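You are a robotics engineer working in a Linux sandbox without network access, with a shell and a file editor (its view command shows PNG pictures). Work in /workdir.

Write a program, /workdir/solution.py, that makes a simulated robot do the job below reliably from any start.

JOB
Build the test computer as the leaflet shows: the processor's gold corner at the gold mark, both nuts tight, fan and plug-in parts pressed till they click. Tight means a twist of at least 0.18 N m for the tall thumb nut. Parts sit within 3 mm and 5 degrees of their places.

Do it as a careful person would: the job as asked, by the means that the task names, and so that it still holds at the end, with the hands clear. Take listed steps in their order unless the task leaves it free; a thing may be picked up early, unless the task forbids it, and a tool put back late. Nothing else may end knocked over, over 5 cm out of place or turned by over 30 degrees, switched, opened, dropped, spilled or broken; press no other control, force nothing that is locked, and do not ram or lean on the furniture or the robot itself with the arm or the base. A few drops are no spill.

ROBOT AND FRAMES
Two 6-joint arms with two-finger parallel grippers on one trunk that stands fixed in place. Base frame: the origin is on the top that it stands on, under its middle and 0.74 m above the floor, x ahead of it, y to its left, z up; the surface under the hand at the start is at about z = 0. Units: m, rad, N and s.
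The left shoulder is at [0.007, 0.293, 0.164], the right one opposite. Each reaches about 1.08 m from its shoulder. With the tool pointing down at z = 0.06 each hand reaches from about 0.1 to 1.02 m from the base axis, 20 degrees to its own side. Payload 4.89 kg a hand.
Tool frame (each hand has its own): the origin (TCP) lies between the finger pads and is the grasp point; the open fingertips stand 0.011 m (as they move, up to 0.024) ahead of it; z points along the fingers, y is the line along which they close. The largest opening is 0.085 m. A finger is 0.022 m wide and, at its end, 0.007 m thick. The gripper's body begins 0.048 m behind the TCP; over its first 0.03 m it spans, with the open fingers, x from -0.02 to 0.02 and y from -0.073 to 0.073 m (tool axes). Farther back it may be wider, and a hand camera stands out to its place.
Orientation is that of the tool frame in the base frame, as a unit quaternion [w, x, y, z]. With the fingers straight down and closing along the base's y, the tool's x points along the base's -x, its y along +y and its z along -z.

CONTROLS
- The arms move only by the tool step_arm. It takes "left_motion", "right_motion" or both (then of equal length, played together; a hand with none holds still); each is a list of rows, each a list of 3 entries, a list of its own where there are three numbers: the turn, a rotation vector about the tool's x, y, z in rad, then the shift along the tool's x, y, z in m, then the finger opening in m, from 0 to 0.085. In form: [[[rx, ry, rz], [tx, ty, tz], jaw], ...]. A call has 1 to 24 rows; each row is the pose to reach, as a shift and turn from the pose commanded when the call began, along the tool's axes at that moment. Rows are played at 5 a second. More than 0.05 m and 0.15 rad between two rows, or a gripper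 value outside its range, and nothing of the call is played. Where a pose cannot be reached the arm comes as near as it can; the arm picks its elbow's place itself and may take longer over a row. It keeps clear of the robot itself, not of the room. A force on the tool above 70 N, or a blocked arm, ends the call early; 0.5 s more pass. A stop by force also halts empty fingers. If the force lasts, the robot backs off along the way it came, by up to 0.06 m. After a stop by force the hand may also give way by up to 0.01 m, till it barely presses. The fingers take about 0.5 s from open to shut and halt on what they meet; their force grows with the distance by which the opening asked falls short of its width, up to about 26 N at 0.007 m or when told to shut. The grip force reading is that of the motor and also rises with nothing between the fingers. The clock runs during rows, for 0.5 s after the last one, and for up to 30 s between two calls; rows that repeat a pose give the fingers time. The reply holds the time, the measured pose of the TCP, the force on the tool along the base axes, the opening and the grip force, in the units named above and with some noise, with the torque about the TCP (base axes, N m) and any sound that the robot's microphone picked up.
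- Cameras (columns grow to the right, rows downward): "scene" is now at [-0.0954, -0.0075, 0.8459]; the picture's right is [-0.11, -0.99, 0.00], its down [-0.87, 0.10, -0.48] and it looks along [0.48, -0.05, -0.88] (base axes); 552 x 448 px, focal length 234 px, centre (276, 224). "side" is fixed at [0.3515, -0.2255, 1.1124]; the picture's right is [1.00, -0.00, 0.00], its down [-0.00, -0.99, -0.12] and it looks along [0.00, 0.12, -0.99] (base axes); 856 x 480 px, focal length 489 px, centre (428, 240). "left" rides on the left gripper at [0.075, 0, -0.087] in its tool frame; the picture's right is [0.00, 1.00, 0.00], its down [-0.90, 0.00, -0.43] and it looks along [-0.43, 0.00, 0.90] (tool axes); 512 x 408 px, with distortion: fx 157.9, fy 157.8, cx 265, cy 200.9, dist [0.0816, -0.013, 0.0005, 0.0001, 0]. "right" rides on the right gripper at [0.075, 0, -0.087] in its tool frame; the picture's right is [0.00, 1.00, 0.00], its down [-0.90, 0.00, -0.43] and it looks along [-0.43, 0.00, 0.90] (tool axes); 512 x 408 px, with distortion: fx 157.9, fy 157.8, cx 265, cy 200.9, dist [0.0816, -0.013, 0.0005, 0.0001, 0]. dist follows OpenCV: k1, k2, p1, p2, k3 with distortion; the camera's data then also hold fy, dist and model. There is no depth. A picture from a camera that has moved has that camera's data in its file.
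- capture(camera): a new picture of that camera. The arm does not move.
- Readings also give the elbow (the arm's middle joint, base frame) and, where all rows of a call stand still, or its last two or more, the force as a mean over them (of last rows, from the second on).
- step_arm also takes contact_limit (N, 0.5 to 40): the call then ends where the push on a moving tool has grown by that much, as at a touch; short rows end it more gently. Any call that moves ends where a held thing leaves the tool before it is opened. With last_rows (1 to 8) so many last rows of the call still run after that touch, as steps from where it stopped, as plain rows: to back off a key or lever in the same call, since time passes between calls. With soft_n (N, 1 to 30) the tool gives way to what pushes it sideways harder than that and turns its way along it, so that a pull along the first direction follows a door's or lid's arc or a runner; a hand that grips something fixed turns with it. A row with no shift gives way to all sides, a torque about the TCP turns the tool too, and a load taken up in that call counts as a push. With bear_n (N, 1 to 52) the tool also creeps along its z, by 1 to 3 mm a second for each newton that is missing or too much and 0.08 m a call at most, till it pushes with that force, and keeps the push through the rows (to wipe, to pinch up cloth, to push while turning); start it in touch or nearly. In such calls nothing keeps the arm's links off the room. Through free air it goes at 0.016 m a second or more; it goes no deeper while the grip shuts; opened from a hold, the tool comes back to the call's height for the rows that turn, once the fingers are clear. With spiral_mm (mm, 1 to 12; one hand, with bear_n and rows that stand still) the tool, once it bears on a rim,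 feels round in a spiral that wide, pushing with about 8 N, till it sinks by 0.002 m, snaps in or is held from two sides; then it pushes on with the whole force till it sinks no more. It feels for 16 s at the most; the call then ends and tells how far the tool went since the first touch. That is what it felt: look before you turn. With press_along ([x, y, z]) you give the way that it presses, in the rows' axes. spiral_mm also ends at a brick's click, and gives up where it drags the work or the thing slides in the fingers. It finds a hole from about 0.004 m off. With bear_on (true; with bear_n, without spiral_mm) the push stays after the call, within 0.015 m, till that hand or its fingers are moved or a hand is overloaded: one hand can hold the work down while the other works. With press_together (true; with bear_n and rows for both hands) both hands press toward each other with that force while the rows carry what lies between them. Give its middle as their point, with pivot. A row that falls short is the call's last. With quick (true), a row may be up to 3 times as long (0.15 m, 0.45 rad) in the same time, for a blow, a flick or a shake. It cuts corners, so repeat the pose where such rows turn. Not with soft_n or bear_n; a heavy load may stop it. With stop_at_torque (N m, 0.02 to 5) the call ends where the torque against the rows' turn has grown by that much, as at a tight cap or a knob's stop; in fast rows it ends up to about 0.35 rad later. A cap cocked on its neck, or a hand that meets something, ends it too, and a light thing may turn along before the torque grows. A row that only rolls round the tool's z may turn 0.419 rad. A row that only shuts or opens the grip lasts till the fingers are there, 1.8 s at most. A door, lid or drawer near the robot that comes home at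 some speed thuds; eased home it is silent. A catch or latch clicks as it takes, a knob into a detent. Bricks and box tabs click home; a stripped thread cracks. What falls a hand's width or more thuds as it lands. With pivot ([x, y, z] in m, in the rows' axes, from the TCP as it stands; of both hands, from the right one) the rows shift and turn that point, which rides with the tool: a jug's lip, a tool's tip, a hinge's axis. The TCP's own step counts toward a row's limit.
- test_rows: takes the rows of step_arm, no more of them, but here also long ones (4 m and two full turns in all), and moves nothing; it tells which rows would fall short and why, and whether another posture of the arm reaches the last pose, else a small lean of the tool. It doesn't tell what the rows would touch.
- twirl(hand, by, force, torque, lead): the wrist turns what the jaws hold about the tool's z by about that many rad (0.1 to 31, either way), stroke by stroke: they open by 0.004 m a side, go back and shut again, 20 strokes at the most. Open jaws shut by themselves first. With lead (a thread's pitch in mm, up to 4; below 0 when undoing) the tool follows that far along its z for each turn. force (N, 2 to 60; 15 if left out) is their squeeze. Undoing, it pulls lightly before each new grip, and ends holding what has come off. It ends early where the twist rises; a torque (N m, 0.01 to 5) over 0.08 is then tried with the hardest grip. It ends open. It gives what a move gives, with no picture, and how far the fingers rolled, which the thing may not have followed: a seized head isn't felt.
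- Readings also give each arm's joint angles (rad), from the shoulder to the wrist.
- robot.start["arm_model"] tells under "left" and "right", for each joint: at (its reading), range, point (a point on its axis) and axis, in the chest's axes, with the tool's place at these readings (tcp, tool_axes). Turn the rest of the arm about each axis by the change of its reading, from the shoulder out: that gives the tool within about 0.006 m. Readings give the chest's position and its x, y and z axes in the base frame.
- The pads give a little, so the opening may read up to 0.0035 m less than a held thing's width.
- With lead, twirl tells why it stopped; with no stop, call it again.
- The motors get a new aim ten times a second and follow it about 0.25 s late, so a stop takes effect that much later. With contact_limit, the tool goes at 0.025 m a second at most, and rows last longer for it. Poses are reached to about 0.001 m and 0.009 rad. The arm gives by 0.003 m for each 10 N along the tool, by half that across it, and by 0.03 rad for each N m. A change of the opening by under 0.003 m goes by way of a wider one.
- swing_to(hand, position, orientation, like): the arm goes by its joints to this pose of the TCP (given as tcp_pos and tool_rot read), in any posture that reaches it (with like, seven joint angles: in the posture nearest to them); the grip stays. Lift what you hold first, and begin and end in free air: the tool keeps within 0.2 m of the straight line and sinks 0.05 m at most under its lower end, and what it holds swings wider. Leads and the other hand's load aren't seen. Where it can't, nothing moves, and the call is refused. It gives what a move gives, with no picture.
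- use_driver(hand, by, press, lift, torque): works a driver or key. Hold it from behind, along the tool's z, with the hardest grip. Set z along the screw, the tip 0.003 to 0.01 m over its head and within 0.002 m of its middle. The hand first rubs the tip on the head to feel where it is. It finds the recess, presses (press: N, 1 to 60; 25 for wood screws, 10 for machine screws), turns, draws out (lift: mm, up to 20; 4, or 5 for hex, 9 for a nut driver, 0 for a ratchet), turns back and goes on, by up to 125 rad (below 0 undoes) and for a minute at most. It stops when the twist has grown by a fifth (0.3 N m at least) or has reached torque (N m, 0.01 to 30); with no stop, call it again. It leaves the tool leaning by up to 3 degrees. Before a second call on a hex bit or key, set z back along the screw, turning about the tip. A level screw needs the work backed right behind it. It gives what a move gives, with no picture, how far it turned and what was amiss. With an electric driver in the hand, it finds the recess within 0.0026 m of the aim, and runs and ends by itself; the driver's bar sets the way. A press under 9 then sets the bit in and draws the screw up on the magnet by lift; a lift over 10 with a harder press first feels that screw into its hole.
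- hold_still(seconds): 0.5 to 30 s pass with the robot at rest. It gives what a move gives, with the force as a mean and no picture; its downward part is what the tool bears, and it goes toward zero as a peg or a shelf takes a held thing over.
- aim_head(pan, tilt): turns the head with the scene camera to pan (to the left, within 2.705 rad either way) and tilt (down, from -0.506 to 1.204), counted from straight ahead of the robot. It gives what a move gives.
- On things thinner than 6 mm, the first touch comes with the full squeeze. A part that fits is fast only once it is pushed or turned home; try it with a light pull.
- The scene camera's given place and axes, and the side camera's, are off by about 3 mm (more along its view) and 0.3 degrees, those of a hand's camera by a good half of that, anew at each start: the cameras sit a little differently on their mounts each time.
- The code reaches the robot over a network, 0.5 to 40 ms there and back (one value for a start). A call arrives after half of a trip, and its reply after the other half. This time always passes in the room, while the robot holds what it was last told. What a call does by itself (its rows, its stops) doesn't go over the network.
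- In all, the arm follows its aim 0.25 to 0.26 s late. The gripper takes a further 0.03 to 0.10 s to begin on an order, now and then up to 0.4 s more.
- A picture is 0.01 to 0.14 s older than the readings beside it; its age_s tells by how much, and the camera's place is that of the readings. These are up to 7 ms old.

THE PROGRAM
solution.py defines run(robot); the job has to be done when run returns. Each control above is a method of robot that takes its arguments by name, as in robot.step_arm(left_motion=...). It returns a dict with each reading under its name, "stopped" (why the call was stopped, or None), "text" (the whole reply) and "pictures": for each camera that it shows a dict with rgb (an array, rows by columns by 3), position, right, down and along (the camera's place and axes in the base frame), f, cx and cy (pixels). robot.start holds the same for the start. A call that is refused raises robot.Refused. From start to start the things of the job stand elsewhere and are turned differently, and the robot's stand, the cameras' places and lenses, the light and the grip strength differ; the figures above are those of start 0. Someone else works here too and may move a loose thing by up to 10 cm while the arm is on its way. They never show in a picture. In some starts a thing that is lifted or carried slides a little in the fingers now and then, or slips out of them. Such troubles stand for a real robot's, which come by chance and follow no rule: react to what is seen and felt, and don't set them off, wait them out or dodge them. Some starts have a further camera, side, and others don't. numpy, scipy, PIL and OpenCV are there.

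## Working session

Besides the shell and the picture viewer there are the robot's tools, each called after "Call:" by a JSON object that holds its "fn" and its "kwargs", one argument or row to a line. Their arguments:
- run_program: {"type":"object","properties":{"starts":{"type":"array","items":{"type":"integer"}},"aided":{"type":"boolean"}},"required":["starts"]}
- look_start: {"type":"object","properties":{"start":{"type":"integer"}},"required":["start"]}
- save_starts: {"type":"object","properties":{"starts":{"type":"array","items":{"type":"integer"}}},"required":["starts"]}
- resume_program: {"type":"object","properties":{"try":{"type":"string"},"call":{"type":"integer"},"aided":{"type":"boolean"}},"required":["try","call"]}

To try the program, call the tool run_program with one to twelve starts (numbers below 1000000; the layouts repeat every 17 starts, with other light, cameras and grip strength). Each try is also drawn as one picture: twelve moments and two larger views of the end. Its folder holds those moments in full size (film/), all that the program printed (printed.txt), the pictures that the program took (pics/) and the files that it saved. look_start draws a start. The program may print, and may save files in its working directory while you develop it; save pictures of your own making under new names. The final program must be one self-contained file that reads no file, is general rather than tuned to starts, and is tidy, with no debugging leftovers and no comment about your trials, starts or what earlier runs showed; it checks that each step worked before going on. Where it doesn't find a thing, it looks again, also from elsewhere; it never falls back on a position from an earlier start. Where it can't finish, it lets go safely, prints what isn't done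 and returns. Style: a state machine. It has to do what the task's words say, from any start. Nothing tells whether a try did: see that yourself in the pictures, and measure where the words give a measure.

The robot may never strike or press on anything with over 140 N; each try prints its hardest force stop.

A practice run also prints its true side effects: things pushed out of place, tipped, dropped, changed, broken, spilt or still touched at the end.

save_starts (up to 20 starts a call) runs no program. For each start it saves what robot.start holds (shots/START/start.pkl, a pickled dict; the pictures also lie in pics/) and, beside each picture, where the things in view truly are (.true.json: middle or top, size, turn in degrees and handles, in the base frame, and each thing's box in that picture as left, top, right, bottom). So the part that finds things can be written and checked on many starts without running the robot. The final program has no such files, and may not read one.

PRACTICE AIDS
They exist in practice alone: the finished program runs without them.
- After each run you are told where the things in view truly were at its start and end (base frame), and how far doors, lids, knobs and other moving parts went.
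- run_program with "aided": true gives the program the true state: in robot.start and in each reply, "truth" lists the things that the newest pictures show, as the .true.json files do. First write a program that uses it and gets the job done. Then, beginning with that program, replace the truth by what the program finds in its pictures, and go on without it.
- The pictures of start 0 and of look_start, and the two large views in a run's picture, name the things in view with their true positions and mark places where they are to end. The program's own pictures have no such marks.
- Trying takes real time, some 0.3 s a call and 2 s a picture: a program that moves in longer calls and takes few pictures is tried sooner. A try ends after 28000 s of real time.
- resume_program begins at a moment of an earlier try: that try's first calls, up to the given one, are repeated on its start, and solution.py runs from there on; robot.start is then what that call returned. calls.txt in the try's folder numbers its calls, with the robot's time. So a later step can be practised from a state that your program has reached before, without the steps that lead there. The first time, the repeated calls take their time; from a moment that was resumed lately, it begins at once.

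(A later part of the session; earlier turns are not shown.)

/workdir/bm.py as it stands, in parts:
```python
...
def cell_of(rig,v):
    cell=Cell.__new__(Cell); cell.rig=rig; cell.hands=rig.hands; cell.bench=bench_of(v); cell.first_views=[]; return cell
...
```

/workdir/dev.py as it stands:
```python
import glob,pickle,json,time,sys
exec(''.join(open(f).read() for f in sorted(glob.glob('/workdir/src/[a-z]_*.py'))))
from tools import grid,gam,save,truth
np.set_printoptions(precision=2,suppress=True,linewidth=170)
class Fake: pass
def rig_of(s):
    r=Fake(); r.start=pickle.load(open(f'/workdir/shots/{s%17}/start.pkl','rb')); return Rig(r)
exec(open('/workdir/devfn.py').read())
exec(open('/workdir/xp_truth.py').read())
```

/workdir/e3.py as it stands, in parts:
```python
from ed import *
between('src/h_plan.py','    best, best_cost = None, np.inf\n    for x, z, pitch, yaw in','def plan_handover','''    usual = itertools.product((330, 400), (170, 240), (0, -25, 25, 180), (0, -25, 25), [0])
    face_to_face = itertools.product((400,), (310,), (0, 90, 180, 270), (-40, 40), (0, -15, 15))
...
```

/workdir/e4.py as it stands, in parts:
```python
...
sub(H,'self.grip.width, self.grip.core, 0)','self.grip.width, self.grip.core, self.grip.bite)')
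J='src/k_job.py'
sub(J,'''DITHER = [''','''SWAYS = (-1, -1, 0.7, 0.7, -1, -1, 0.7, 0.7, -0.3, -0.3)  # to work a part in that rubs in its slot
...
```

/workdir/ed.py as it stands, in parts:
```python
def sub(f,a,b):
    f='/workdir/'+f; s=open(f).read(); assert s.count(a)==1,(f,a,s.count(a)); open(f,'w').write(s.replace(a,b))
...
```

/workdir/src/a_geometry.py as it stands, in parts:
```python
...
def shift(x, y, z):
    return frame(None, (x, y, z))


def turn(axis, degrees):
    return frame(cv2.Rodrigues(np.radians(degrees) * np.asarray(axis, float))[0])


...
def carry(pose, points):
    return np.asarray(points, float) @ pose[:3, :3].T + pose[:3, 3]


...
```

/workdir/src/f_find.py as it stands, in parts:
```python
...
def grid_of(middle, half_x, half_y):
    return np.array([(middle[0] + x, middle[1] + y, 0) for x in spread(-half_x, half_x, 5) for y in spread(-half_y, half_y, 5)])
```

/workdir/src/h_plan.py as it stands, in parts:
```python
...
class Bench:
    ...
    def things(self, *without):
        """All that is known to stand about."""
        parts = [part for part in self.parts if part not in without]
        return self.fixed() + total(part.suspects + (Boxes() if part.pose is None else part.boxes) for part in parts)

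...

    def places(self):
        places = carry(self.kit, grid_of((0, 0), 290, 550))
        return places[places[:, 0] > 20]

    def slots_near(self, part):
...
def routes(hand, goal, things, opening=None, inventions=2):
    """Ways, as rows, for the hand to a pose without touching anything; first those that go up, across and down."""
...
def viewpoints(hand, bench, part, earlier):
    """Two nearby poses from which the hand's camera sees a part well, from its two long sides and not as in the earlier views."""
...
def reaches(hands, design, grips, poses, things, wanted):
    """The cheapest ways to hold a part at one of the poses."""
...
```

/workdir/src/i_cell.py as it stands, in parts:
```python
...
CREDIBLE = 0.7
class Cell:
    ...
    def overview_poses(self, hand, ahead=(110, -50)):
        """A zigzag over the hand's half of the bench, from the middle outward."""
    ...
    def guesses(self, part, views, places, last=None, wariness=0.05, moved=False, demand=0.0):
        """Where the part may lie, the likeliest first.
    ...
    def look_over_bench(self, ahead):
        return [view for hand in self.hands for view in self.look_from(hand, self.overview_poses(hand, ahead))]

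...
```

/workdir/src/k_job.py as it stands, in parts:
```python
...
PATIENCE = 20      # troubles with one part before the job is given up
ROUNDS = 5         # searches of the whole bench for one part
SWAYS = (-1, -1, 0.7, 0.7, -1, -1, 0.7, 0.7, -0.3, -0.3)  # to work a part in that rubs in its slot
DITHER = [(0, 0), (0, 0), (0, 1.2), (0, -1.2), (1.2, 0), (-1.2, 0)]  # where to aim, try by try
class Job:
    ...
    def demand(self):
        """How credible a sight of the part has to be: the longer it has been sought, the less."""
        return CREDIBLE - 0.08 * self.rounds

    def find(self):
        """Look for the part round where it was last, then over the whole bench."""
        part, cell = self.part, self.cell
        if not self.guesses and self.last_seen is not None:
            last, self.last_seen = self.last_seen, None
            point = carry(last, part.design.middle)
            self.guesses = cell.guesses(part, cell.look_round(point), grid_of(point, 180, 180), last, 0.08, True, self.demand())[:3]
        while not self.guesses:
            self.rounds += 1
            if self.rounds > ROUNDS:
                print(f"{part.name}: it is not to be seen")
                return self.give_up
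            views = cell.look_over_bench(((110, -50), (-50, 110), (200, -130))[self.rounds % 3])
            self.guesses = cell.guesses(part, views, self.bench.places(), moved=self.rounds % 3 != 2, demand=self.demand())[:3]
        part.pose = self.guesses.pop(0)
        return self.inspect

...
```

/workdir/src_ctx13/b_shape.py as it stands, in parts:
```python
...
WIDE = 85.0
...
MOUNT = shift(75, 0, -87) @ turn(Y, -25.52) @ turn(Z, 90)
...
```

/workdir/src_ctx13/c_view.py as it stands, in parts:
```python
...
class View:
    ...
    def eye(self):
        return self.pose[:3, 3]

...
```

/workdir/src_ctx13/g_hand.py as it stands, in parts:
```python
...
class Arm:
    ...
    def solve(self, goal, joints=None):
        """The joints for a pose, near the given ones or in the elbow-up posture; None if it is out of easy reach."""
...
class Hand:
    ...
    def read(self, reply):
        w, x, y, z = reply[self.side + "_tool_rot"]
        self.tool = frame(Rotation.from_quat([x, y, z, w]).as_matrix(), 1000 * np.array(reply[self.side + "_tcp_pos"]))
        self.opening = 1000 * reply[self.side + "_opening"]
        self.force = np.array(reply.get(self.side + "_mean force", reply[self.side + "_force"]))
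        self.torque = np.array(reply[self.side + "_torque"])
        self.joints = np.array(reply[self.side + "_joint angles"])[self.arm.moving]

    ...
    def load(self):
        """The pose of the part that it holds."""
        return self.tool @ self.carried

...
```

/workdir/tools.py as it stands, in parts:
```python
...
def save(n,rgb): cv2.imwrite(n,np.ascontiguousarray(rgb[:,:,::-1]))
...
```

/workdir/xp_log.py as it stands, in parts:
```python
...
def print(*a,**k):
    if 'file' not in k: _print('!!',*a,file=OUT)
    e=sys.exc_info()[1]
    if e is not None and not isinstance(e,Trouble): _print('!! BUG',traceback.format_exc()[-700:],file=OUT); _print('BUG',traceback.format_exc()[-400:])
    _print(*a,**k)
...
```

Call:
{"fn": "run_program", "kwargs": {
  "starts": [40,44,49,50],
  "aided": true
}}

```text
start 40: the program ran to its end; ended at 1306 s after 714 calls; force stops 0; side effects: none; picture: runs/027_start40/film.png
truly, at the start (base frame, m): salvaged processor middle [0.265, 0.105, 0.02], turned -90.0 degrees; copper block middle [0.265, 0.175, 0.022], turned -90.0 degrees; finned cooler middle [0.209, 0.267, 0.029], turned 159.0 degrees; backup battery middle [0.191, -0.292, 0.009], turned -75.0 degrees; tall thumb nut middle [0.449, 0.037, 0.027], turned -82.0 degrees; tall thumb nut middle [0.4, 0.184, 0.027], turned -180.0 degrees; cooling fan middle [0.336, 0.287, 0.019], turned -170.0 degrees; memory module middle [0.315, -0.314, 0.025], turned -90.0 degrees; memory module middle [0.315, -0.274, 0.025], turned -90.0 degrees; memory module middle [0.315, -0.354, 0.025], turned -90.0 degrees; memory module middle [0.315, -0.394, 0.025], turned -90.0 degrees; network card middle [0.495, -0.083, 0.014], turned 167.0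 degrees; buzzer middle [0.542, 0.33, 0.012], turned -96.0 degrees; disk drive middle [0.45, 0.24, 0.058], turned -90.0 degrees; leaflet middle [0.669, -0.104, 0.133], turned -92.0 degrees; computer kitting board middle [0.375, -0.085, 0.016], turned -90.0 degrees
truly, at the end (base frame, m): salvaged processor middle [0.365, -0.056, 0.028], turned -90.0 degrees; copper block middle [0.365, -0.056, 0.035], turned -90.0 degrees; finned cooler middle [0.365, -0.056, 0.057], turned -90.0 degrees; backup battery middle [0.258, -0.049, 0.031], turned -90.0 degrees; tall thumb nut middle [0.364, -0.009, 0.063], turned -157.0 degrees; tall thumb nut middle [0.364, -0.103, 0.063], turned 43.0 degrees; cooling fan middle [0.365, -0.056, 0.076], turned 0.0 degrees; memory module middle [0.331, -0.142, 0.039], turned -90.0 degrees; memory module middle [0.331, -0.162, 0.039], turned -90.0 degrees; memory module middle [0.331, -0.182, 0.039], turned -90.0 degrees; memory module middle [0.331, -0.202, 0.04], turned -90.0 degrees; network card middle [0.295, -0.039, 0.049], turned -90.0 degrees; buzzer middle [0.268, -0.117, 0.033], turned 90.0 degrees; disk drive middle [0.357, 0.033, 0.07], turned -90.0 degrees; scrap tray middle [0.245, 0.595, 0.013], turned -92.0 degrees; red thumb nut middle [0.375, 0.672, 0.083], turned -90.0 degrees
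The test computer is built.

start 44: the program ran to its end; ended at 1342 s after 748 calls; force stops 0; side effects: none; picture: runs/027_start44/film.png
truly, at the start (base frame, m): salvaged processor middle [0.165, 0.205, 0.02], turned -90.0 degrees; copper block middle [0.165, 0.275, 0.022], turned -90.0 degrees; finned cooler middle [0.093, -0.002, 0.019], turned -88.0 degrees; backup battery middle [0.29, -0.397, 0.011], turned -145.0 degrees; tall thumb nut middle [0.356, 0.199, 0.027], turned -37.0 degrees; tall thumb nut middle [0.383, 0.254, 0.027], turned -140.0 degrees; cooling fan middle [0.275, 0.407, 0.014], turned 144.0 degrees; memory module middle [0.215, -0.214, 0.025], turned -90.0 degrees; memory module middle [0.215, -0.174, 0.025], turned -90.0 degrees; memory module middle [0.215, -0.254, 0.025], turned -90.0 degrees; memory module middle [0.215, -0.294, 0.025], turned -90.0 degrees; network card middle [0.355, -0.221, 0.028], turned -80.0 degrees; buzzer middle [0.398, 0.153, 0.017], turned -36.0 degrees; disk drive middle [0.35, 0.34, 0.058], turned -90.0 degrees; leaflet middle [0.575, -0.051, 0.133], turned -88.0 degrees; computer kitting board middle [0.275, 0.015, 0.016], turned -90.0 degrees
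truly, at the end (base frame, m): salvaged processor middle [0.264, 0.044, 0.028], turned -90.0 degrees; copper block middle [0.264, 0.044, 0.035], turned 1.0 degrees; finned cooler middle [0.265, 0.043, 0.057], turned 90.0 degrees; backup battery middle [0.29, -0.397, 0.011], turned -145.0 degrees; tall thumb nut middle [0.265, -0.003, 0.063], turned -141.0 degrees; tall thumb nut middle [0.264, 0.091, 0.063], turned 101.0 degrees; cooling fan middle [0.265, 0.043, 0.076], turned 90.0 degrees; memory module middle [0.232, -0.042, 0.039], turned -90.0 degrees; memory module middle [0.232, -0.062, 0.039], turned -90.0 degrees; memory module middle [0.232, -0.082, 0.04], turned -90.0 degrees; memory module middle [0.232, -0.102, 0.039], turned -90.0 degrees; network card middle [0.195, 0.06, 0.049], turned -90.0 degrees; buzzer middle [0.641, 0.467, 0.009], turned 78.0 degrees; disk drive middle [0.35, 0.34, 0.058], turned -90.0 degrees; computer test bed middle [0.23, 0.016, 0.031], turned -90.0 degrees; computer kitting board middle [0.275, 0.015, 0.016], turned -90.0 degrees
buzzer: it has slipped in the fingers, or out of them
buzzer: it is not to be seen
Not done: buzzer, battery, disk drive

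start 49: the program ran to its end; ended at 1240 s after 689 calls; force stops 0; side effects: none; picture: runs/027_start49/film.png
truly, at the start (base frame, m): salvaged processor middle [0.265, 0.205, 0.02], turned -90.0 degrees; copper block middle [0.265, 0.275, 0.022], turned -90.0 degrees; finned cooler middle [0.558, 0.297, 0.023], turned 137.0 degrees; backup battery middle [0.49, -0.255, 0.021], turned 69.0 degrees; tall thumb nut middle [0.443, 0.25, 0.027], turned -121.0 degrees; tall thumb nut middle [0.354, 0.323, 0.027], turned 153.0 degrees; cooling fan middle [0.319, 0.415, 0.013], turned -31.0 degrees; memory module middle [0.315, -0.214, 0.025], turned -90.0 degrees; memory module middle [0.315, -0.174, 0.025], turned -90.0 degrees; memory module middle [0.314, -0.254, 0.025], turned -90.0 degrees; memory module middle [0.315, -0.294, 0.025], turned -90.0 degrees; network card middle [0.412, -0.281, 0.019], turned 147.0 degrees; buzzer middle [0.448, 0.452, 0.009], turned -133.0 degrees; disk drive middle [0.45, 0.34, 0.058], turned -90.0 degrees; leaflet middle [0.651, -0.004, 0.133], turned -90.0 degrees; computer kitting board middle [0.375, 0.015, 0.016], turned -90.0 degrees
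truly, at the end (base frame, m): salvaged processor middle [0.364, 0.044, 0.028], turned -90.0 degrees; copper block middle [0.364, 0.043, 0.035], turned -90.0 degrees; finned cooler middle [0.365, 0.043, 0.057], turned 90.0 degrees; backup battery middle [0.259, 0.051, 0.031], turned 90.0 degrees; tall thumb nut middle [0.364, -0.003, 0.063], turned 127.0 degrees; tall thumb nut middle [0.364, 0.091, 0.063], turned 28.0 degrees; cooling fan middle [0.365, 0.043, 0.076], turned -90.0 degrees; memory module middle [0.331, -0.042, 0.039], turned -90.0 degrees; memory module middle [0.331, -0.063, 0.039], turned -90.0 degrees; memory module middle [0.331, -0.082, 0.039], turned -90.0 degrees; memory module middle [0.331, -0.102, 0.039], turned -90.0 degrees; network card middle [0.295, 0.06, 0.049], turned -90.0 degrees; buzzer middle [0.268, -0.017, 0.033], turned -90.0 degrees; disk drive middle [0.357, 0.133, 0.07], turned -90.0 degrees; computer test bed middle [0.329, 0.016, 0.031], turned -90.0 degrees; scrap tray middle [0.245, 0.695, 0.013], turned -92.0 degrees
buzzer: it has moved too far in the fingers to be passed on
The test computer is built.

start 50: the program ran to its end; ended at 1324 s after 727 calls; force stops 0; side effects: none; picture: runs/027_start50/film.png
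truly, at the start (base frame, m): salvaged processor middle [0.265, 0.105, 0.02], turned -90.0 degrees; copper block middle [0.265, 0.175, 0.022], turned -90.0 degrees; finned cooler middle [0.201, 0.309, 0.019], turned -108.0 degrees; backup battery middle [0.47, -0.483, 0.016], turned 117.0 degrees; tall thumb nut middle [0.481, 0.05, 0.027], turned 162.0 degrees; tall thumb nut middle [0.379, 0.163, 0.027], turned -134.0 degrees; cooling fan middle [0.352, 0.23, 0.024], turned -147.0 degrees; memory module middle [0.315, -0.314, 0.025], turned -90.0 degrees; memory module middle [0.315, -0.274, 0.025], turned -90.0 degrees; memory module middle [0.315, -0.354, 0.025], turned -90.0 degrees; memory module middle [0.315, -0.394, 0.025], turned -90.0 degrees; network card middle [0.457, -0.372, 0.016], turned 22.0 degrees; buzzer middle [0.537, 0.105, 0.008], turned 94.0 degrees; disk drive middle [0.45, 0.24, 0.058], turned -90.0 degrees; leaflet middle [0.668, -0.05, 0.133], turned -93.0 degrees; computer kitting board middle [0.375, -0.085, 0.016], turned -90.0 degrees
truly, at the end (base frame, m): salvaged processor middle [0.365, -0.056, 0.028], turned -90.0 degrees; copper block middle [0.364, -0.057, 0.035], turned -90.0 degrees; finned cooler middle [0.364, -0.057, 0.057], turned -90.0 degrees; backup battery middle [0.259, -0.05, 0.031], turned -90.0 degrees; tall thumb nut middle [0.364, -0.009, 0.063], turned 90.0 degrees; tall thumb nut middle [0.364, -0.103, 0.063], turned 135.0 degrees; cooling fan middle [0.364, -0.057, 0.076], turned 90.0 degrees; memory module middle [0.331, -0.142, 0.039], turned -90.0 degrees; memory module middle [0.331, -0.162, 0.039], turned -90.0 degrees; memory module middle [0.332, -0.182, 0.039], turned -90.0 degrees; memory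 module middle [0.331, -0.202, 0.039], turned -90.0 degrees; network card middle [0.295, -0.039, 0.049], turned -90.0 degrees; buzzer middle [0.268, -0.117, 0.033], turned 90.0 degrees; disk drive middle [0.357, 0.033, 0.07], turned -90.0 degrees; scrap tray middle [0.245, 0.595, 0.013], turned -92.0 degrees; red thumb nut middle [0.375, 0.672, 0.083], turned -90.0 degrees
The test computer is built.
```

```bash
cd /workdir && W=170 sh lg.sh 027_start44 "^inspect buzzer" | head -40; grep -n "buzzer" runs/027_start44/detail.txt | grep -v measure | head -30 | cut -c1-150; grep -A2 "^plan buzzer" runs/027_start44/detail.txt | cut -c1-220; for r in 40 44 49 50; do tail -1 runs/027_start$r/detail.txt; grep real runs/027_start$r/detail.txt | tail -1; done
```

```text
inspect buzzer #513 t912
 cred 1.17 doubt 0.00 [397.9 152.8 17.2] tilt 90 e-t[-0.1 -0.2 0.2] y-36 t91
judge buzzer #518 t922
 l w17 o33 c8.3+2.1 tip[5 0 4] z[1 0 0] y[0 1 0] -> r w17 o33 c6.6+2.4 tip[0 0 16] z[0 0 -1] y[-1 0.3 0] PASS
hand_over buzzer #526 t945
 #527 l [325 18.1 232.1] F [0.3 0.2 -0.2] o0.0 [heard: thud]
!! buzzer: it has slipped in the fingers, or out of them
recover buzzer #527 t949
 #528 l [324.6 18.4 231.8] F [0.2 -0.4 -0.2] o0.0 [S: the held thing left the tool; the commanded pose is now the measured one]
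find buzzer #529 t951
 guesses buzzer [259 110 32] [217 -5 31] [265 14 29]
inspect buzzer #537 t957
 cred 0.57 doubt 0.00 [233.2 128.3 53.4] tilt 89
 cred 0.50 doubt 0.00 [227.8 129.2 42.7] tilt 95
find buzzer #546 t976
inspect buzzer #546 t976
 cred 0.32 doubt 0.00 [212.4 -4.6 30] tilt 98
 cred 0.26 doubt 0.00 [211.6 -11.3 13.7] tilt 90
find buzzer #557 t1000
inspect buzzer #557 t1000
 cred 0.51 doubt 0.00 [263.8 8 38.4] tilt 112
 cred 0.59 doubt 0.00 [263.5 8.6 38.5] tilt 114
find buzzer #567 t1022
 guesses buzzer [265 73 28] [249 59 93]
inspect buzzer #575 t1031
 cred 0.03 doubt 0.00 [262.8 97 39.2] tilt 96
find buzzer #579 t1041
inspect buzzer #579 t1041
 cred 0.62 doubt 0.00 [253.2 60.5 80.4] tilt 113
 cred 0.54 doubt 0.00 [253.3 60.7 78.5] tilt 111
find buzzer #588 t1056
 guesses buzzer
 guesses buzzer [38 -35 71]
inspect buzzer #632 t1124
 cred 0.25 doubt 0.00 [29.2 -34 85.9] tilt 165
find buzzer #637 t1134
 guesses buzzer
 guesses buzzer [266 11 34]
inspect buzzer #681 t1195
 cred 0.43 doubt 0.00 [265.7 10.7 33.4] tilt 23
9:    guesses buzzer [397. 152.  17.] [ 49. -36.  60.]
15:    stock buzzer [397.4 152.4  16.8]
565:inspect buzzer #513 t912 real1149
570:judge buzzer #518 t922 real1159
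571:plan buzzer #518 t922 real1159
573:approach buzzer #518 t922 real1167
575:grasp buzzer #521 t938 real1177
576:hand_over buzzer #526 t945 real1183
578:!! buzzer: it has slipped in the fingers, or out of them
579:recover buzzer #527 t949 real1187
581:find buzzer #529 t951 real1188
582:    guesses buzzer [259. 110.  32.] [217.  -5.  31.] [265.  14.  29.]
583:inspect buzzer #537 t957 real1201
591:find buzzer #546 t976 real1221
592:inspect buzzer #546 t976 real1221
605:find buzzer #557 t1000 real1246
606:inspect buzzer #557 t1000 real1246
613:find buzzer #567 t1022 real1272
614:    guesses buzzer [265.  73.  28.] [249.  59.  93.]
615:inspect buzzer #575 t1031 real1286
620:find buzzer #579 t1041 real1297
621:inspect buzzer #579 t1041 real1297
628:find buzzer #588 t1056 real1316
629:    guesses buzzer
630:    guesses buzzer [ 38. -35.  71.]
631:inspect buzzer #632 t1124 real1403
635:find buzzer #637 t1134 real1415
636:    guesses buzzer
637:    guesses buzzer [266.  11.  34.]
638:inspect buzzer #681 t1195 real1510
plan buzzer #518 t922 real1159
    l w17 o33 c8.3+2.1 tip[5. 0. 4.] z[1. 0. 0.] y[0. 1. 0.] -> r w17 o33 c6.6+2.4 tip[-0. -0. 16.] z[ 0.  0. -1.] y[-1.   0.3  0. ] PASS
approach buzzer #518 t922 real1167
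--
plan buzzer #690 t1220 real1539
    - -> - 
shove buzzer #690 t1220 real1545
--
plan buzzer #698 t1238 real1568
    - -> - 
pluck buzzer #698 t1238 real1573
--
plan buzzer #707 t1256 real1595
    - -> - 
shove buzzer #707 t1256 real1598
!! The test computer is built.
finish  #712 t1301 real1545
!! Not done: buzzer, battery, disk drive
finish buzzer #746 t1333 real1681
!! The test computer is built.
finish  #688 t1235 real1489
!! The test computer is built.
finish  #726 t1320 real1690
```

```bash
cd /workdir && python3 - <<'P'
from ed import *
sub('src/k_job.py','''ROUNDS = 5         # searches of the whole bench for one part
''','''# Searches of the whole bench for one part: how far ahead the cameras zigzag, and whether only what is new there counts.
SWEEPS = (((-50, 110), True), ((360, 240), True), ((200, -130), False), ((110, -50), True), ((240, 360), False), ((-130, 200), True))
''')
sub('src/k_job.py','return CREDIBLE - 0.08 * self.rounds','return CREDIBLE - 0.065 * self.rounds')
sub('src/k_job.py','''            self.rounds += 1
            if self.rounds > ROUNDS:
                print(f"{part.name}: it is not to be seen")
                return self.give_up
            views = cell.look_over_bench(((110, -50), (-50, 110), (200, -130))[self.rounds % 3])
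            self.guesses = cell.guesses(part, views, self.bench.places(), moved=self.rounds % 3 != 2, demand=self.demand())[:3]
''','''            if self.rounds == len(SWEEPS):
                print(f"{part.name}: it is not to be seen")
                return self.give_up
            ahead, moved = SWEEPS[self.rounds]
            self.rounds += 1
            places = self.bench.places(max(ahead) + 130)
            self.guesses = cell.guesses(part, cell.look_over_bench(ahead), places, moved=moved, demand=self.demand())[:3]
''')
sub('src/h_plan.py','''    def places(self):
        places = carry(self.kit, grid_of((0, 0), 290, 550))
        return places[places[:, 0] > 20]
''','''    def places(self, ahead=0):
        """Where a part may lie: round the kit, and so far ahead of it as is asked and the bench reaches."""
        far, side = np.clip(ahead, 290, 460), 595 if ahead else 550
        places = carry(self.kit, grid_of(((far - 290) / 2, 0), (far + 290) / 2, side))
        return places[places[:, 0] > 20]
''')
P
sh mk.sh; cat a2.py | head -40; sed -n 1,60p bm.py
```

```text
exec(open('/workdir/bm.py').read().split("if __name__")[0])
for run in sys.argv[1:]:
  V,rig,d=load('w'+run)
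  for h in rig.hands: h.tool=h.aim=h.home; h.joints=h.home_joints; h.opening=80
  for W in pairs(V)[:5]:
    W=list(W); cell=cell_of(rig,W[0]); p=next(p for p in cell.bench.parts if p.name==W[0].tag[8:]); t=time.time()
    c=cell.recognise(p,W); dist,tr=truth_near(W,p,p.pose); t1=time.time()-t; t=time.time()
    w,step=next(shoves(rig.hands,cell.bench,p),(None,None))
    print(run,W[0].log['n'],'%.2f'%c,'tilt %.0f'%np.degrees(np.arccos(p.pose[2,2])),tr and tr['tilt'],'d %.1f'%dist,'%.1fs'%t1,p.middle.round(0),w and (carry(w.tool,tip_depth(0)*Z).round(0),step.round(0)),'%.1fs'%(time.time()-t),flush=True)
"""collect true and phantom recognitions from logged runs"""
exec(open('/workdir/dev.py').read())
NAMES={'processor':'salvaged processor','copper block':'copper block','cooler':'finned cooler','nut':'tall thumb nut','fan':'cooling fan','memory module':'memory module','network card':'network card','buzzer':'buzzer','battery':'backup battery','disk drive':'disk drive'}
def tname(p): return NAMES[p.name.rstrip(' 1234')]
def truth_near(W,p,T):
    m=carry(T,p.design.middle); ts=[t for v in W for t in v.log['truth'] or [] if t['name']==tname(p)]
    return min([(norm(np.array(t['centre'])*1e3-m),k,t) for k,t in enumerate(ts)],default=(999,0,None))[::2]
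def pairs(V):
    out=[]
    for a,b in zip(V,V[1:]):
        if a.tag==b.tag and a.tag.startswith('inspect') and not (out and out[-1][1] is a): out.append((a,b))
    return out
def cell_of(rig,v):
    cell=Cell.__new__(Cell); cell.rig=rig; cell.hands=rig.hands; cell.bench=bench_of(v); cell.first_views=[]; return cell
if __name__=='__main__':
  for run in sys.argv[1:]:
    V,rig,d=load(run); out=[]; seen=[]
    for W in pairs(V):
        W=list(W); cell=cell_of(rig,W[0]); p=next(p for p in cell.bench.parts if p.name==W[0].tag[8:]); here=p.middle
        others=[] if cell.bench.stowed(p,p.pose) else cell.guesses(p,W,grid_of(p.middle,20,20),.03,False)[:2]
        m,T=cell.measure_near(p,p.pose,W,others); dist,t=truth_near(W,p,T)
        out.append((W[0].log['n'],cell.bench.parts.index(p),T,m,dist,t))
        if all(norm(here-s)>25 for s in seen):
            seen.append(here)
            for k in CHANCE.choice((0,1,2,3,5,6,7,10,11,12,13),3,replace=False):
                cell=cell_of(rig,W[0]); q=cell.bench.parts[k]
                if q.pose is not None and norm(q.middle-here)<130 or q.design is p.design: continue
                q.pose=None; q.fitted=False
                for G in cell.guesses(q,W,grid_of(here,55,55),.05,False)[:1]:
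                    m,T=cell.measure_near(q,G,W); dist,t=truth_near(W,q,T); out.append((W[0].log['n'],k,T,m,dist,t))
    pickle.dump(out,open(f'/workdir/bm/{run}.pkl','wb')); print(run,len(out),flush=True)
```

```bash
cd /workdir && cat > a10.py <<'P'
exec(open('/workdir/bm.py').read().split("if __name__")[0])
V,rig,d=load('027_start44')
F=[v for v in V if v.tag.startswith('find buzzer')]
print([(v.log['n'],v.side[0],v.eye.round(0).tolist()) for v in F if 588<v.log['n']<635])
W=[v for v in F if 588<v.log['n']<633][10:]
for h in rig.hands: h.tool=h.aim=h.home; h.joints=h.home_joints; h.opening=80
cell=cell_of(rig,W[0]); cell.first_views=[v for v in V if v.tag.startswith('survey')][2:]
p=cell.bench.parts[11]; p.pose=None; p.origin=np.array([397,152,17.])
for moved in (True,False):
    t=time.time(); G=cell.guesses(p,W,cell.bench.places(490),moved=moved); print([carry(T,p.design.middle).round(0) for T in G],time.time()-t)
p.pose=shift(641,467,8.3)@turn(Z,78)@turn(Y,90)@shift(*-p.design.middle)
print('views',[bool(viewpoints(h,cell.bench,p,())) for h in rig.hands[:1]], len(reaches(rig.hands,p.design,p.design.grips,[p.pose],cell.bench.things(p),150)))
p.pose=None
for dx,dy in ((0,0),(100,-100)):
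    b=cell.bench; b.kit=shift(dx,dy,0)@b.kit; b.board=shift(dx,dy,0)@b.board; b.leaflet=shift(dx,dy,0)@b.leaflet
    for h in rig.hands:
        P=cell.overview_poses(h,(360,240)); print([(carry(T,MOUNT[:3,3]).round(0)[:2].tolist()) for T in P])
        for T in P:
            r=next(routes(h,T,b.things(),WIDE,1),None); print(r is not None,end=' ')
            if r: h.aim=h.tool=T; h.joints=h.arm.solve(T)
        h.tool=h.aim=h.home; h.joints=h.home_joints; print()
P
export OMP_NUM_THREADS=1 OPENBLAS_NUM_THREADS=1; timeout 300 python3 a10.py 2>&1 | tail -20 | cut -c1-900
```

```text
Traceback (most recent call last):
  File "/workdir/a10.py", line 4, in <module>
    print([(v.log['n'],v.side[0],v.eye.round(0).tolist()) for v in F if 588<v.log['n']<635])
                       ^^^^^^
AttributeError: 'View' object has no attribute 'side'
```

```bash
cd /workdir && sed -i 's/v.side\[0\]/v.hand.side[0]/' a10.py; export OMP_NUM_THREADS=1 OPENBLAS_NUM_THREADS=1; timeout 300 python3 a10.py 2>&1 | tail -20 | cut -c1-900
```

```text
[(590, 'l', [183.0, 66.0, 257.0]), (592, 'l', [345.0, 168.0, 257.0]), (594, 'l', [184.0, 267.0, 256.0]), (596, 'l', [344.0, 367.0, 256.0]), (598, 'l', [304.0, 466.0, 256.0]), (601, 'r', [342.0, -34.0, 257.0]), (603, 'r', [183.0, -136.0, 257.0]), (605, 'r', [343.0, -236.0, 257.0]), (607, 'r', [223.0, -335.0, 256.0]), (609, 'r', [345.0, -434.0, 255.0]), (612, 'l', [434.0, 65.0, 256.0]), (614, 'l', [104.0, 166.0, 256.0]), (616, 'l', [433.0, 265.0, 257.0]), (618, 'l', [179.0, 368.0, 257.0]), (620, 'l', [434.0, 466.0, 257.0]), (623, 'r', [102.0, -34.0, 258.0]), (625, 'r', [433.0, -136.0, 258.0]), (627, 'r', [102.0, -236.0, 257.0]), (630, 'r', [430.0, -334.0, 257.0]), (632, 'r', [219.0, -437.0, 256.0])]
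[array([207., -16.,  30.])] 20.0710871219635
[array([209., -11.,  30.])] 4.181379079818726
views [True] 12
[[470.0, 165.0], [470.0, 365.0], [590.0, 465.0]]
True True True 
[[470.0, -35.0], [470.0, -235.0], [470.0, -435.0]]
True True True 
[[570.0, 65.0], [570.0, 265.0], [690.0, 365.0]]
True True True 
[[570.0, -135.0], [570.0, -335.0], [570.0, -535.0]]
True True True 
```

```bash
cd /workdir && export OMP_NUM_THREADS=1 OPENBLAS_NUM_THREADS=1; timeout 300 python3 fake.py 3 2>&1 | head -5 | cut -c1-200; cat src/[a-z]_*.py > solution.py; python3 -c "
import importlib.util as u; s=u.spec_from_file_location('s','solution.py'); m=u.module_from_spec(s); s.loader.exec_module(m); print(m.run)"; grep -n -E "open\(|pickle|truth|start [0-9]|trial" solution.py | head; cp solution.py final_v1.py; md5sum solution.py
```

```text
The test computer is built.
3 sim 705 pics 134 cpu 53
<function run at 0x7f252dcd4fe0>
b73cf6eac0ef35d4f45d34786129fb19  solution.py
```

Call:
{"fn": "run_program", "kwargs": {
  "starts": [102,103,105,110,115]
}}

```text
start 102: the program ran to its end; ended at 1558 s after 868 calls; force stops 0; side effects: none; picture: runs/028_start102/film.png
truly, at the start (base frame, m): salvaged processor middle [0.265, 0.105, 0.02], turned -90.0 degrees; copper block middle [0.265, 0.175, 0.022], turned -90.0 degrees; finned cooler middle [0.176, -0.074, 0.019], turned -108.0 degrees; backup battery middle [0.356, -0.438, 0.019], turned -13.0 degrees; tall thumb nut middle [0.386, 0.081, 0.027], turned -56.0 degrees; tall thumb nut middle [0.467, 0.146, 0.027], turned 149.0 degrees; cooling fan middle [0.367, 0.185, 0.021], turned -54.0 degrees; memory module middle [0.315, -0.314, 0.025], turned -90.0 degrees; memory module middle [0.315, -0.274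, 0.025], turned -90.0 degrees; memory module middle [0.315, -0.354, 0.025], turned -90.0 degrees; memory module middle [0.315, -0.394, 0.025], turned -90.0 degrees; network card middle [0.573, -0.41, 0.006], turned 25.0 degrees; buzzer middle [0.182, 0.061, 0.008], turned 117.0 degrees; disk drive middle [0.45, 0.24, 0.058], turned -90.0 degrees; leaflet middle [0.65, -0.057, 0.133], turned -91.0 degrees; computer kitting board middle [0.375, -0.085, 0.016], turned -90.0 degrees
truly, at the end (base frame, m): salvaged processor middle [0.365, -0.056, 0.028], turned -90.0 degrees; copper block middle [0.365, -0.057, 0.035], turned -90.0 degrees; finned cooler middle [0.364, -0.057, 0.057], turned -90.0 degrees; backup battery middle [0.259, -0.05, 0.031], turned 91.0 degrees; tall thumb nut middle [0.365, -0.009, 0.063], turned -40.0 degrees; tall thumb nut middle [0.365, -0.103, 0.063], turned 46.0 degrees; cooling fan middle [0.364, -0.057, 0.076], turned -180.0 degrees; memory module middle [0.332, -0.142, 0.039], turned -90.0 degrees; memory module middle [0.332, -0.162, 0.039], turned -90.0 degrees; memory module middle [0.332, -0.182, 0.04], turned -90.0 degrees; memory module middle [0.332, -0.202, 0.039], turned -90.0 degrees; network card middle [0.295, -0.039, 0.049], turned -90.0 degrees; buzzer middle [0.269, -0.118, 0.033], turned 90.0 degrees; disk drive middle [0.357, 0.033, 0.07], turned -89.0 degrees; scrap tray middle [0.245, 0.595, 0.013], turned -92.0 degrees; red thumb nut middle [0.375, 0.672, 0.083], turned -90.0 degrees
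nut 1: the fingers did not close on it as they should
The test computer is built.

start 103: the program ran to its end; ended at 1436 s after 814 calls; force stops 0; side effects: none; picture: runs/028_start103/film.png
truly, at the start (base frame, m): salvaged processor middle [0.215, 0.155, 0.02], turned -90.0 degrees; copper block middle [0.215, 0.225, 0.022], turned -90.0 degrees; finned cooler middle [0.435, 0.123, 0.027], turned 102.0 degrees; backup battery middle [0.223, -0.4, 0.019], turned 16.0 degrees; tall thumb nut middle [0.365, 0.155, 0.027], turned 90.0 degrees; tall thumb nut middle [0.435, 0.238, 0.027], turned 44.0 degrees; cooling fan middle [0.344, 0.389, 0.008], turned 171.0 degrees; memory module middle [0.265, -0.264, 0.025], turned -90.0 degrees; memory module middle [0.265, -0.224, 0.025], turned -90.0 degrees; memory module middle [0.265, -0.304, 0.025], turned -90.0 degrees; memory module middle [0.265, -0.344, 0.025], turned -90.0 degrees; network card middle [0.345, -0.396, 0.014], turned 154.0 degrees; buzzer middle [0.136, 0.206, 0.008], turned 77.0 degrees; disk drive middle [0.4, 0.29, 0.058], turned -90.0 degrees; leaflet middle [0.612, -0.026, 0.133], turned -94.0 degrees
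truly, at the end (base frame, m): salvaged processor middle [0.314, -0.006, 0.028], turned -90.0 degrees; copper block middle [0.314, -0.006, 0.035], turned -90.0 degrees; finned cooler middle [0.315, -0.007, 0.057], turned 90.0 degrees; backup battery middle [0.209, 0.0, 0.031], turned -90.0 degrees; tall thumb nut middle [0.315, -0.053, 0.063], turned 11.0 degrees; tall thumb nut middle [0.314, 0.041, 0.063], turned -36.0 degrees; cooling fan middle [0.315, -0.007, 0.076], turned 0.0 degrees; memory module middle [0.282, -0.092, 0.039], turned -90.0 degrees; memory module middle [0.282, -0.112, 0.039], turned -90.0 degrees; memory module middle [0.282, -0.132, 0.039], turned -90.0 degrees; memory module middle [0.282, -0.152, 0.039], turned -90.0 degrees; network card middle [0.245, 0.011, 0.049], turned -90.0 degrees; buzzer middle [0.219, -0.067, 0.033], turned -90.0 degrees; disk drive middle [0.307, 0.083, 0.07], turned -90.0 degrees; scrap tray middle [0.195, 0.645, 0.013], turned -92.0 degrees; red thumb nut middle [0.325, 0.722, 0.083], turned -90.0 degrees
The test computer is built.

start 105: the program ran to its end; ended at 1212 s after 708 calls; force stops 0; side effects: none; picture: runs/028_start105/film.png
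truly, at the start (base frame, m): salvaged processor middle [0.265, 0.105, 0.02], turned -90.0 degrees; copper block middle [0.265, 0.175, 0.022], turned -90.0 degrees; finned cooler middle [0.34, 0.14, 0.037], turned -90.0 degrees; backup battery middle [0.503, -0.268, 0.019], turned -127.0 degrees; tall thumb nut middle [0.476, 0.006, 0.027], turned 73.0 degrees; tall thumb nut middle [0.445, 0.159, 0.027], turned -76.0 degrees; cooling fan middle [0.374, 0.259, 0.021], turned 177.0 degrees; memory module middle [0.315, -0.314, 0.025], turned -90.0 degrees; memory module middle [0.315, -0.274, 0.025], turned -90.0 degrees; memory module middle [0.315, -0.354, 0.025], turned -90.0 degrees; memory module middle [0.315, -0.394, 0.025], turned -90.0 degrees; network card middle [0.457, -0.379, 0.015], turned -143.0 degrees; buzzer middle [0.453, 0.331, 0.009], turned -174.0 degrees; disk drive middle [0.45, 0.24, 0.058], turned -90.0 degrees; leaflet middle [0.668, -0.061, 0.133], turned -91.0 degrees
truly, at the end (base frame, m): salvaged processor middle [0.365, -0.057, 0.028], turned -90.0 degrees; copper block middle [0.364, -0.057, 0.035], turned -90.0 degrees; finned cooler middle [0.365, -0.056, 0.057], turned -90.0 degrees; backup battery middle [0.258, -0.05, 0.031], turned -90.0 degrees; tall thumb nut middle [0.364, -0.01, 0.063], turned 111.0 degrees; tall thumb nut middle [0.364, -0.104, 0.063], turned -160.0 degrees; cooling fan middle [0.365, -0.056, 0.076], turned 90.0 degrees; memory module middle [0.331, -0.143, 0.039], turned -90.0 degrees; memory module middle [0.331, -0.163, 0.039], turned -90.0 degrees; memory module middle [0.331, -0.183, 0.039], turned -90.0 degrees; memory module middle [0.331, -0.203, 0.039], turned -90.0 degrees; network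 card middle [0.295, -0.04, 0.049], turned -90.0 degrees; buzzer middle [0.268, -0.118, 0.033], turned 90.0 degrees; disk drive middle [0.357, 0.032, 0.07], turned -90.0 degrees; scrap tray middle [0.245, 0.595, 0.013], turned -92.0 degrees; red thumb nut middle [0.375, 0.672, 0.083], turned -90.0 degrees
The test computer is built.

start 110: the program ran to its end; ended at 1754 s after 1063 calls; force stops 0; side effects: none; picture: runs/028_start110/film.png
truly, at the start (base frame, m): salvaged processor middle [0.265, 0.255, 0.02], turned -90.0 degrees; copper block middle [0.265, 0.325, 0.022], turned -90.0 degrees; finned cooler middle [0.51, 0.286, 0.027], turned 94.0 degrees; backup battery middle [0.515, -0.201, 0.019], turned -99.0 degrees; tall thumb nut middle [0.446, 0.233, 0.027], turned -27.0 degrees; tall thumb nut middle [0.441, 0.319, 0.027], turned 154.0 degrees; cooling fan middle [0.357, 0.472, 0.012], turned 63.0 degrees; memory module middle [0.315, -0.164, 0.025], turned -90.0 degrees; memory module middle [0.315, -0.124, 0.025], turned -90.0 degrees; memory module middle [0.315, -0.204, 0.025], turned -90.0 degrees; memory module middle [0.315, -0.244, 0.025], turned -90.0 degrees; network card middle [0.193, 0.049, 0.007], turned -43.0 degrees; buzzer middle [0.382, 0.317, 0.017], turned -100.0 degrees; disk drive middle [0.45, 0.39, 0.058], turned -90.0 degrees; leaflet middle [0.667, 0.045, 0.133], turned -92.0 degrees; computer kitting board middle [0.375, 0.065, 0.016], turned -90.0 degrees
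truly, at the end (base frame, m): salvaged processor middle [0.365, 0.094, 0.028], turned -90.0 degrees; copper block middle [0.365, 0.094, 0.035], turned -90.0 degrees; finned cooler middle [0.365, 0.094, 0.057], turned 90.0 degrees; backup battery middle [0.259, 0.101, 0.031], turned -90.0 degrees; tall thumb nut middle [0.365, 0.047, 0.063], turned -139.0 degrees; tall thumb nut middle [0.365, 0.141, 0.063], turned 41.0 degrees; cooling fan middle [0.365, 0.094, 0.076], turned -90.0 degrees; memory module middle [0.332, 0.008, 0.039], turned -90.0 degrees; memory module middle [0.332, -0.013, 0.039], turned -90.0 degrees; memory module middle [0.332, -0.033, 0.039], turned -90.0 degrees; memory module middle [0.332, -0.052, 0.039], turned -90.0 degrees; network card middle [0.295, 0.111, 0.048], turned -90.0 degrees; buzzer middle [0.269, 0.032, 0.033], turned 90.0 degrees; disk drive middle [0.358, 0.183, 0.07], turned -90.0 degrees; computer test bed middle [0.33, 0.066, 0.031], turned -90.0 degrees; computer kitting board middle [0.375, 0.065, 0.016], turned -90.0 degrees
buzzer: it is no longer as it was
The test computer is built.

start 115: the program ran to its end; ended at 1119 s after 621 calls; force stops 0; side effects: none; picture: runs/028_start115/film.png
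truly, at the start (base frame, m): salvaged processor middle [0.265, 0.105, 0.02], turned -90.0 degrees; copper block middle [0.265, 0.175, 0.022], turned -90.0 degrees; finned cooler middle [0.208, 0.306, 0.024], turned -9.0 degrees; backup battery middle [0.498, -0.174, 0.019], turned 96.0 degrees; tall thumb nut middle [0.367, 0.129, 0.027], turned -157.0 degrees; tall thumb nut middle [0.374, 0.19, 0.027], turned -55.0 degrees; cooling fan middle [0.345, 0.341, 0.008], turned 8.0 degrees; memory module middle [0.315, -0.314, 0.025], turned -90.0 degrees; memory module middle [0.315, -0.274, 0.025], turned -90.0 degrees; memory module middle [0.315, -0.354, 0.025], turned -90.0 degrees; memory module middle [0.315, -0.394, 0.025], turned -90.0 degrees; network card middle [0.529, -0.076, 0.007], turned 78.0 degrees; buzzer middle [0.552, 0.153, 0.009], turned 146.0 degrees; disk drive middle [0.45, 0.24, 0.058], turned -90.0 degrees; leaflet middle [0.676, -0.106, 0.133], turned -89.0 degrees; computer kitting board middle [0.375, -0.085, 0.016], turned -90.0 degrees
truly, at the end (base frame, m): salvaged processor middle [0.364, -0.056, 0.028], turned -90.0 degrees; copper block middle [0.364, -0.056, 0.035], turned -90.0 degrees; finned cooler middle [0.365, -0.057, 0.057], turned 90.0 degrees; backup battery middle [0.259, -0.049, 0.031], turned 90.0 degrees; tall thumb nut middle [0.364, -0.009, 0.063], turned 108.0 degrees; tall thumb nut middle [0.365, -0.103, 0.063], turned -149.0 degrees; cooling fan middle [0.365, -0.057, 0.076], turned -90.0 degrees; memory module middle [0.332, -0.143, 0.039], turned -90.0 degrees; memory module middle [0.332, -0.162, 0.039], turned -90.0 degrees; memory module middle [0.332, -0.183, 0.039], turned -90.0 degrees; memory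 module middle [0.332, -0.202, 0.039], turned -90.0 degrees; network card middle [0.295, -0.039, 0.049], turned -90.0 degrees; buzzer middle [0.269, -0.117, 0.033], turned -90.0 degrees; disk drive middle [0.357, 0.033, 0.07], turned -90.0 degrees; scrap tray middle [0.245, 0.595, 0.013], turned -92.0 degrees; red thumb nut middle [0.375, 0.672, 0.083], turned -90.0 degrees
The test computer is built.
```

```bash
cd /workdir && ls runs/028_start110 runs/028_start110/film | tr '\n' ' ' && python3 - <<'P'
from PIL import Image
import glob,os
ims=[]
for s in (102,103,105,110,115):
    fs=sorted(glob.glob(f'runs/028_start{s}/pics/*.png'),key=lambda f:int(os.path.basename(f).split('_')[0]))
    ims.append(Image.open(fs[-1]).convert('RGB'))
o=Image.new('RGB',(512*3,408*2))
for k,im in enumerate(ims): o.paste(im,(k%3*512,k//3*408))
o.save('v/a.png')
P
```

```text
runs/028_start110: calls.txt film film.png pics printed.txt solution.py  runs/028_start110/film: 00_0s.png 01_37s.png 02_117s.png 03_163s.png 04_233s.png 05_418s.png 06_606s.png 07_927s.png 08_1086s.png 09_1276s.png 10_1581s.png 11_1754s.png 
```

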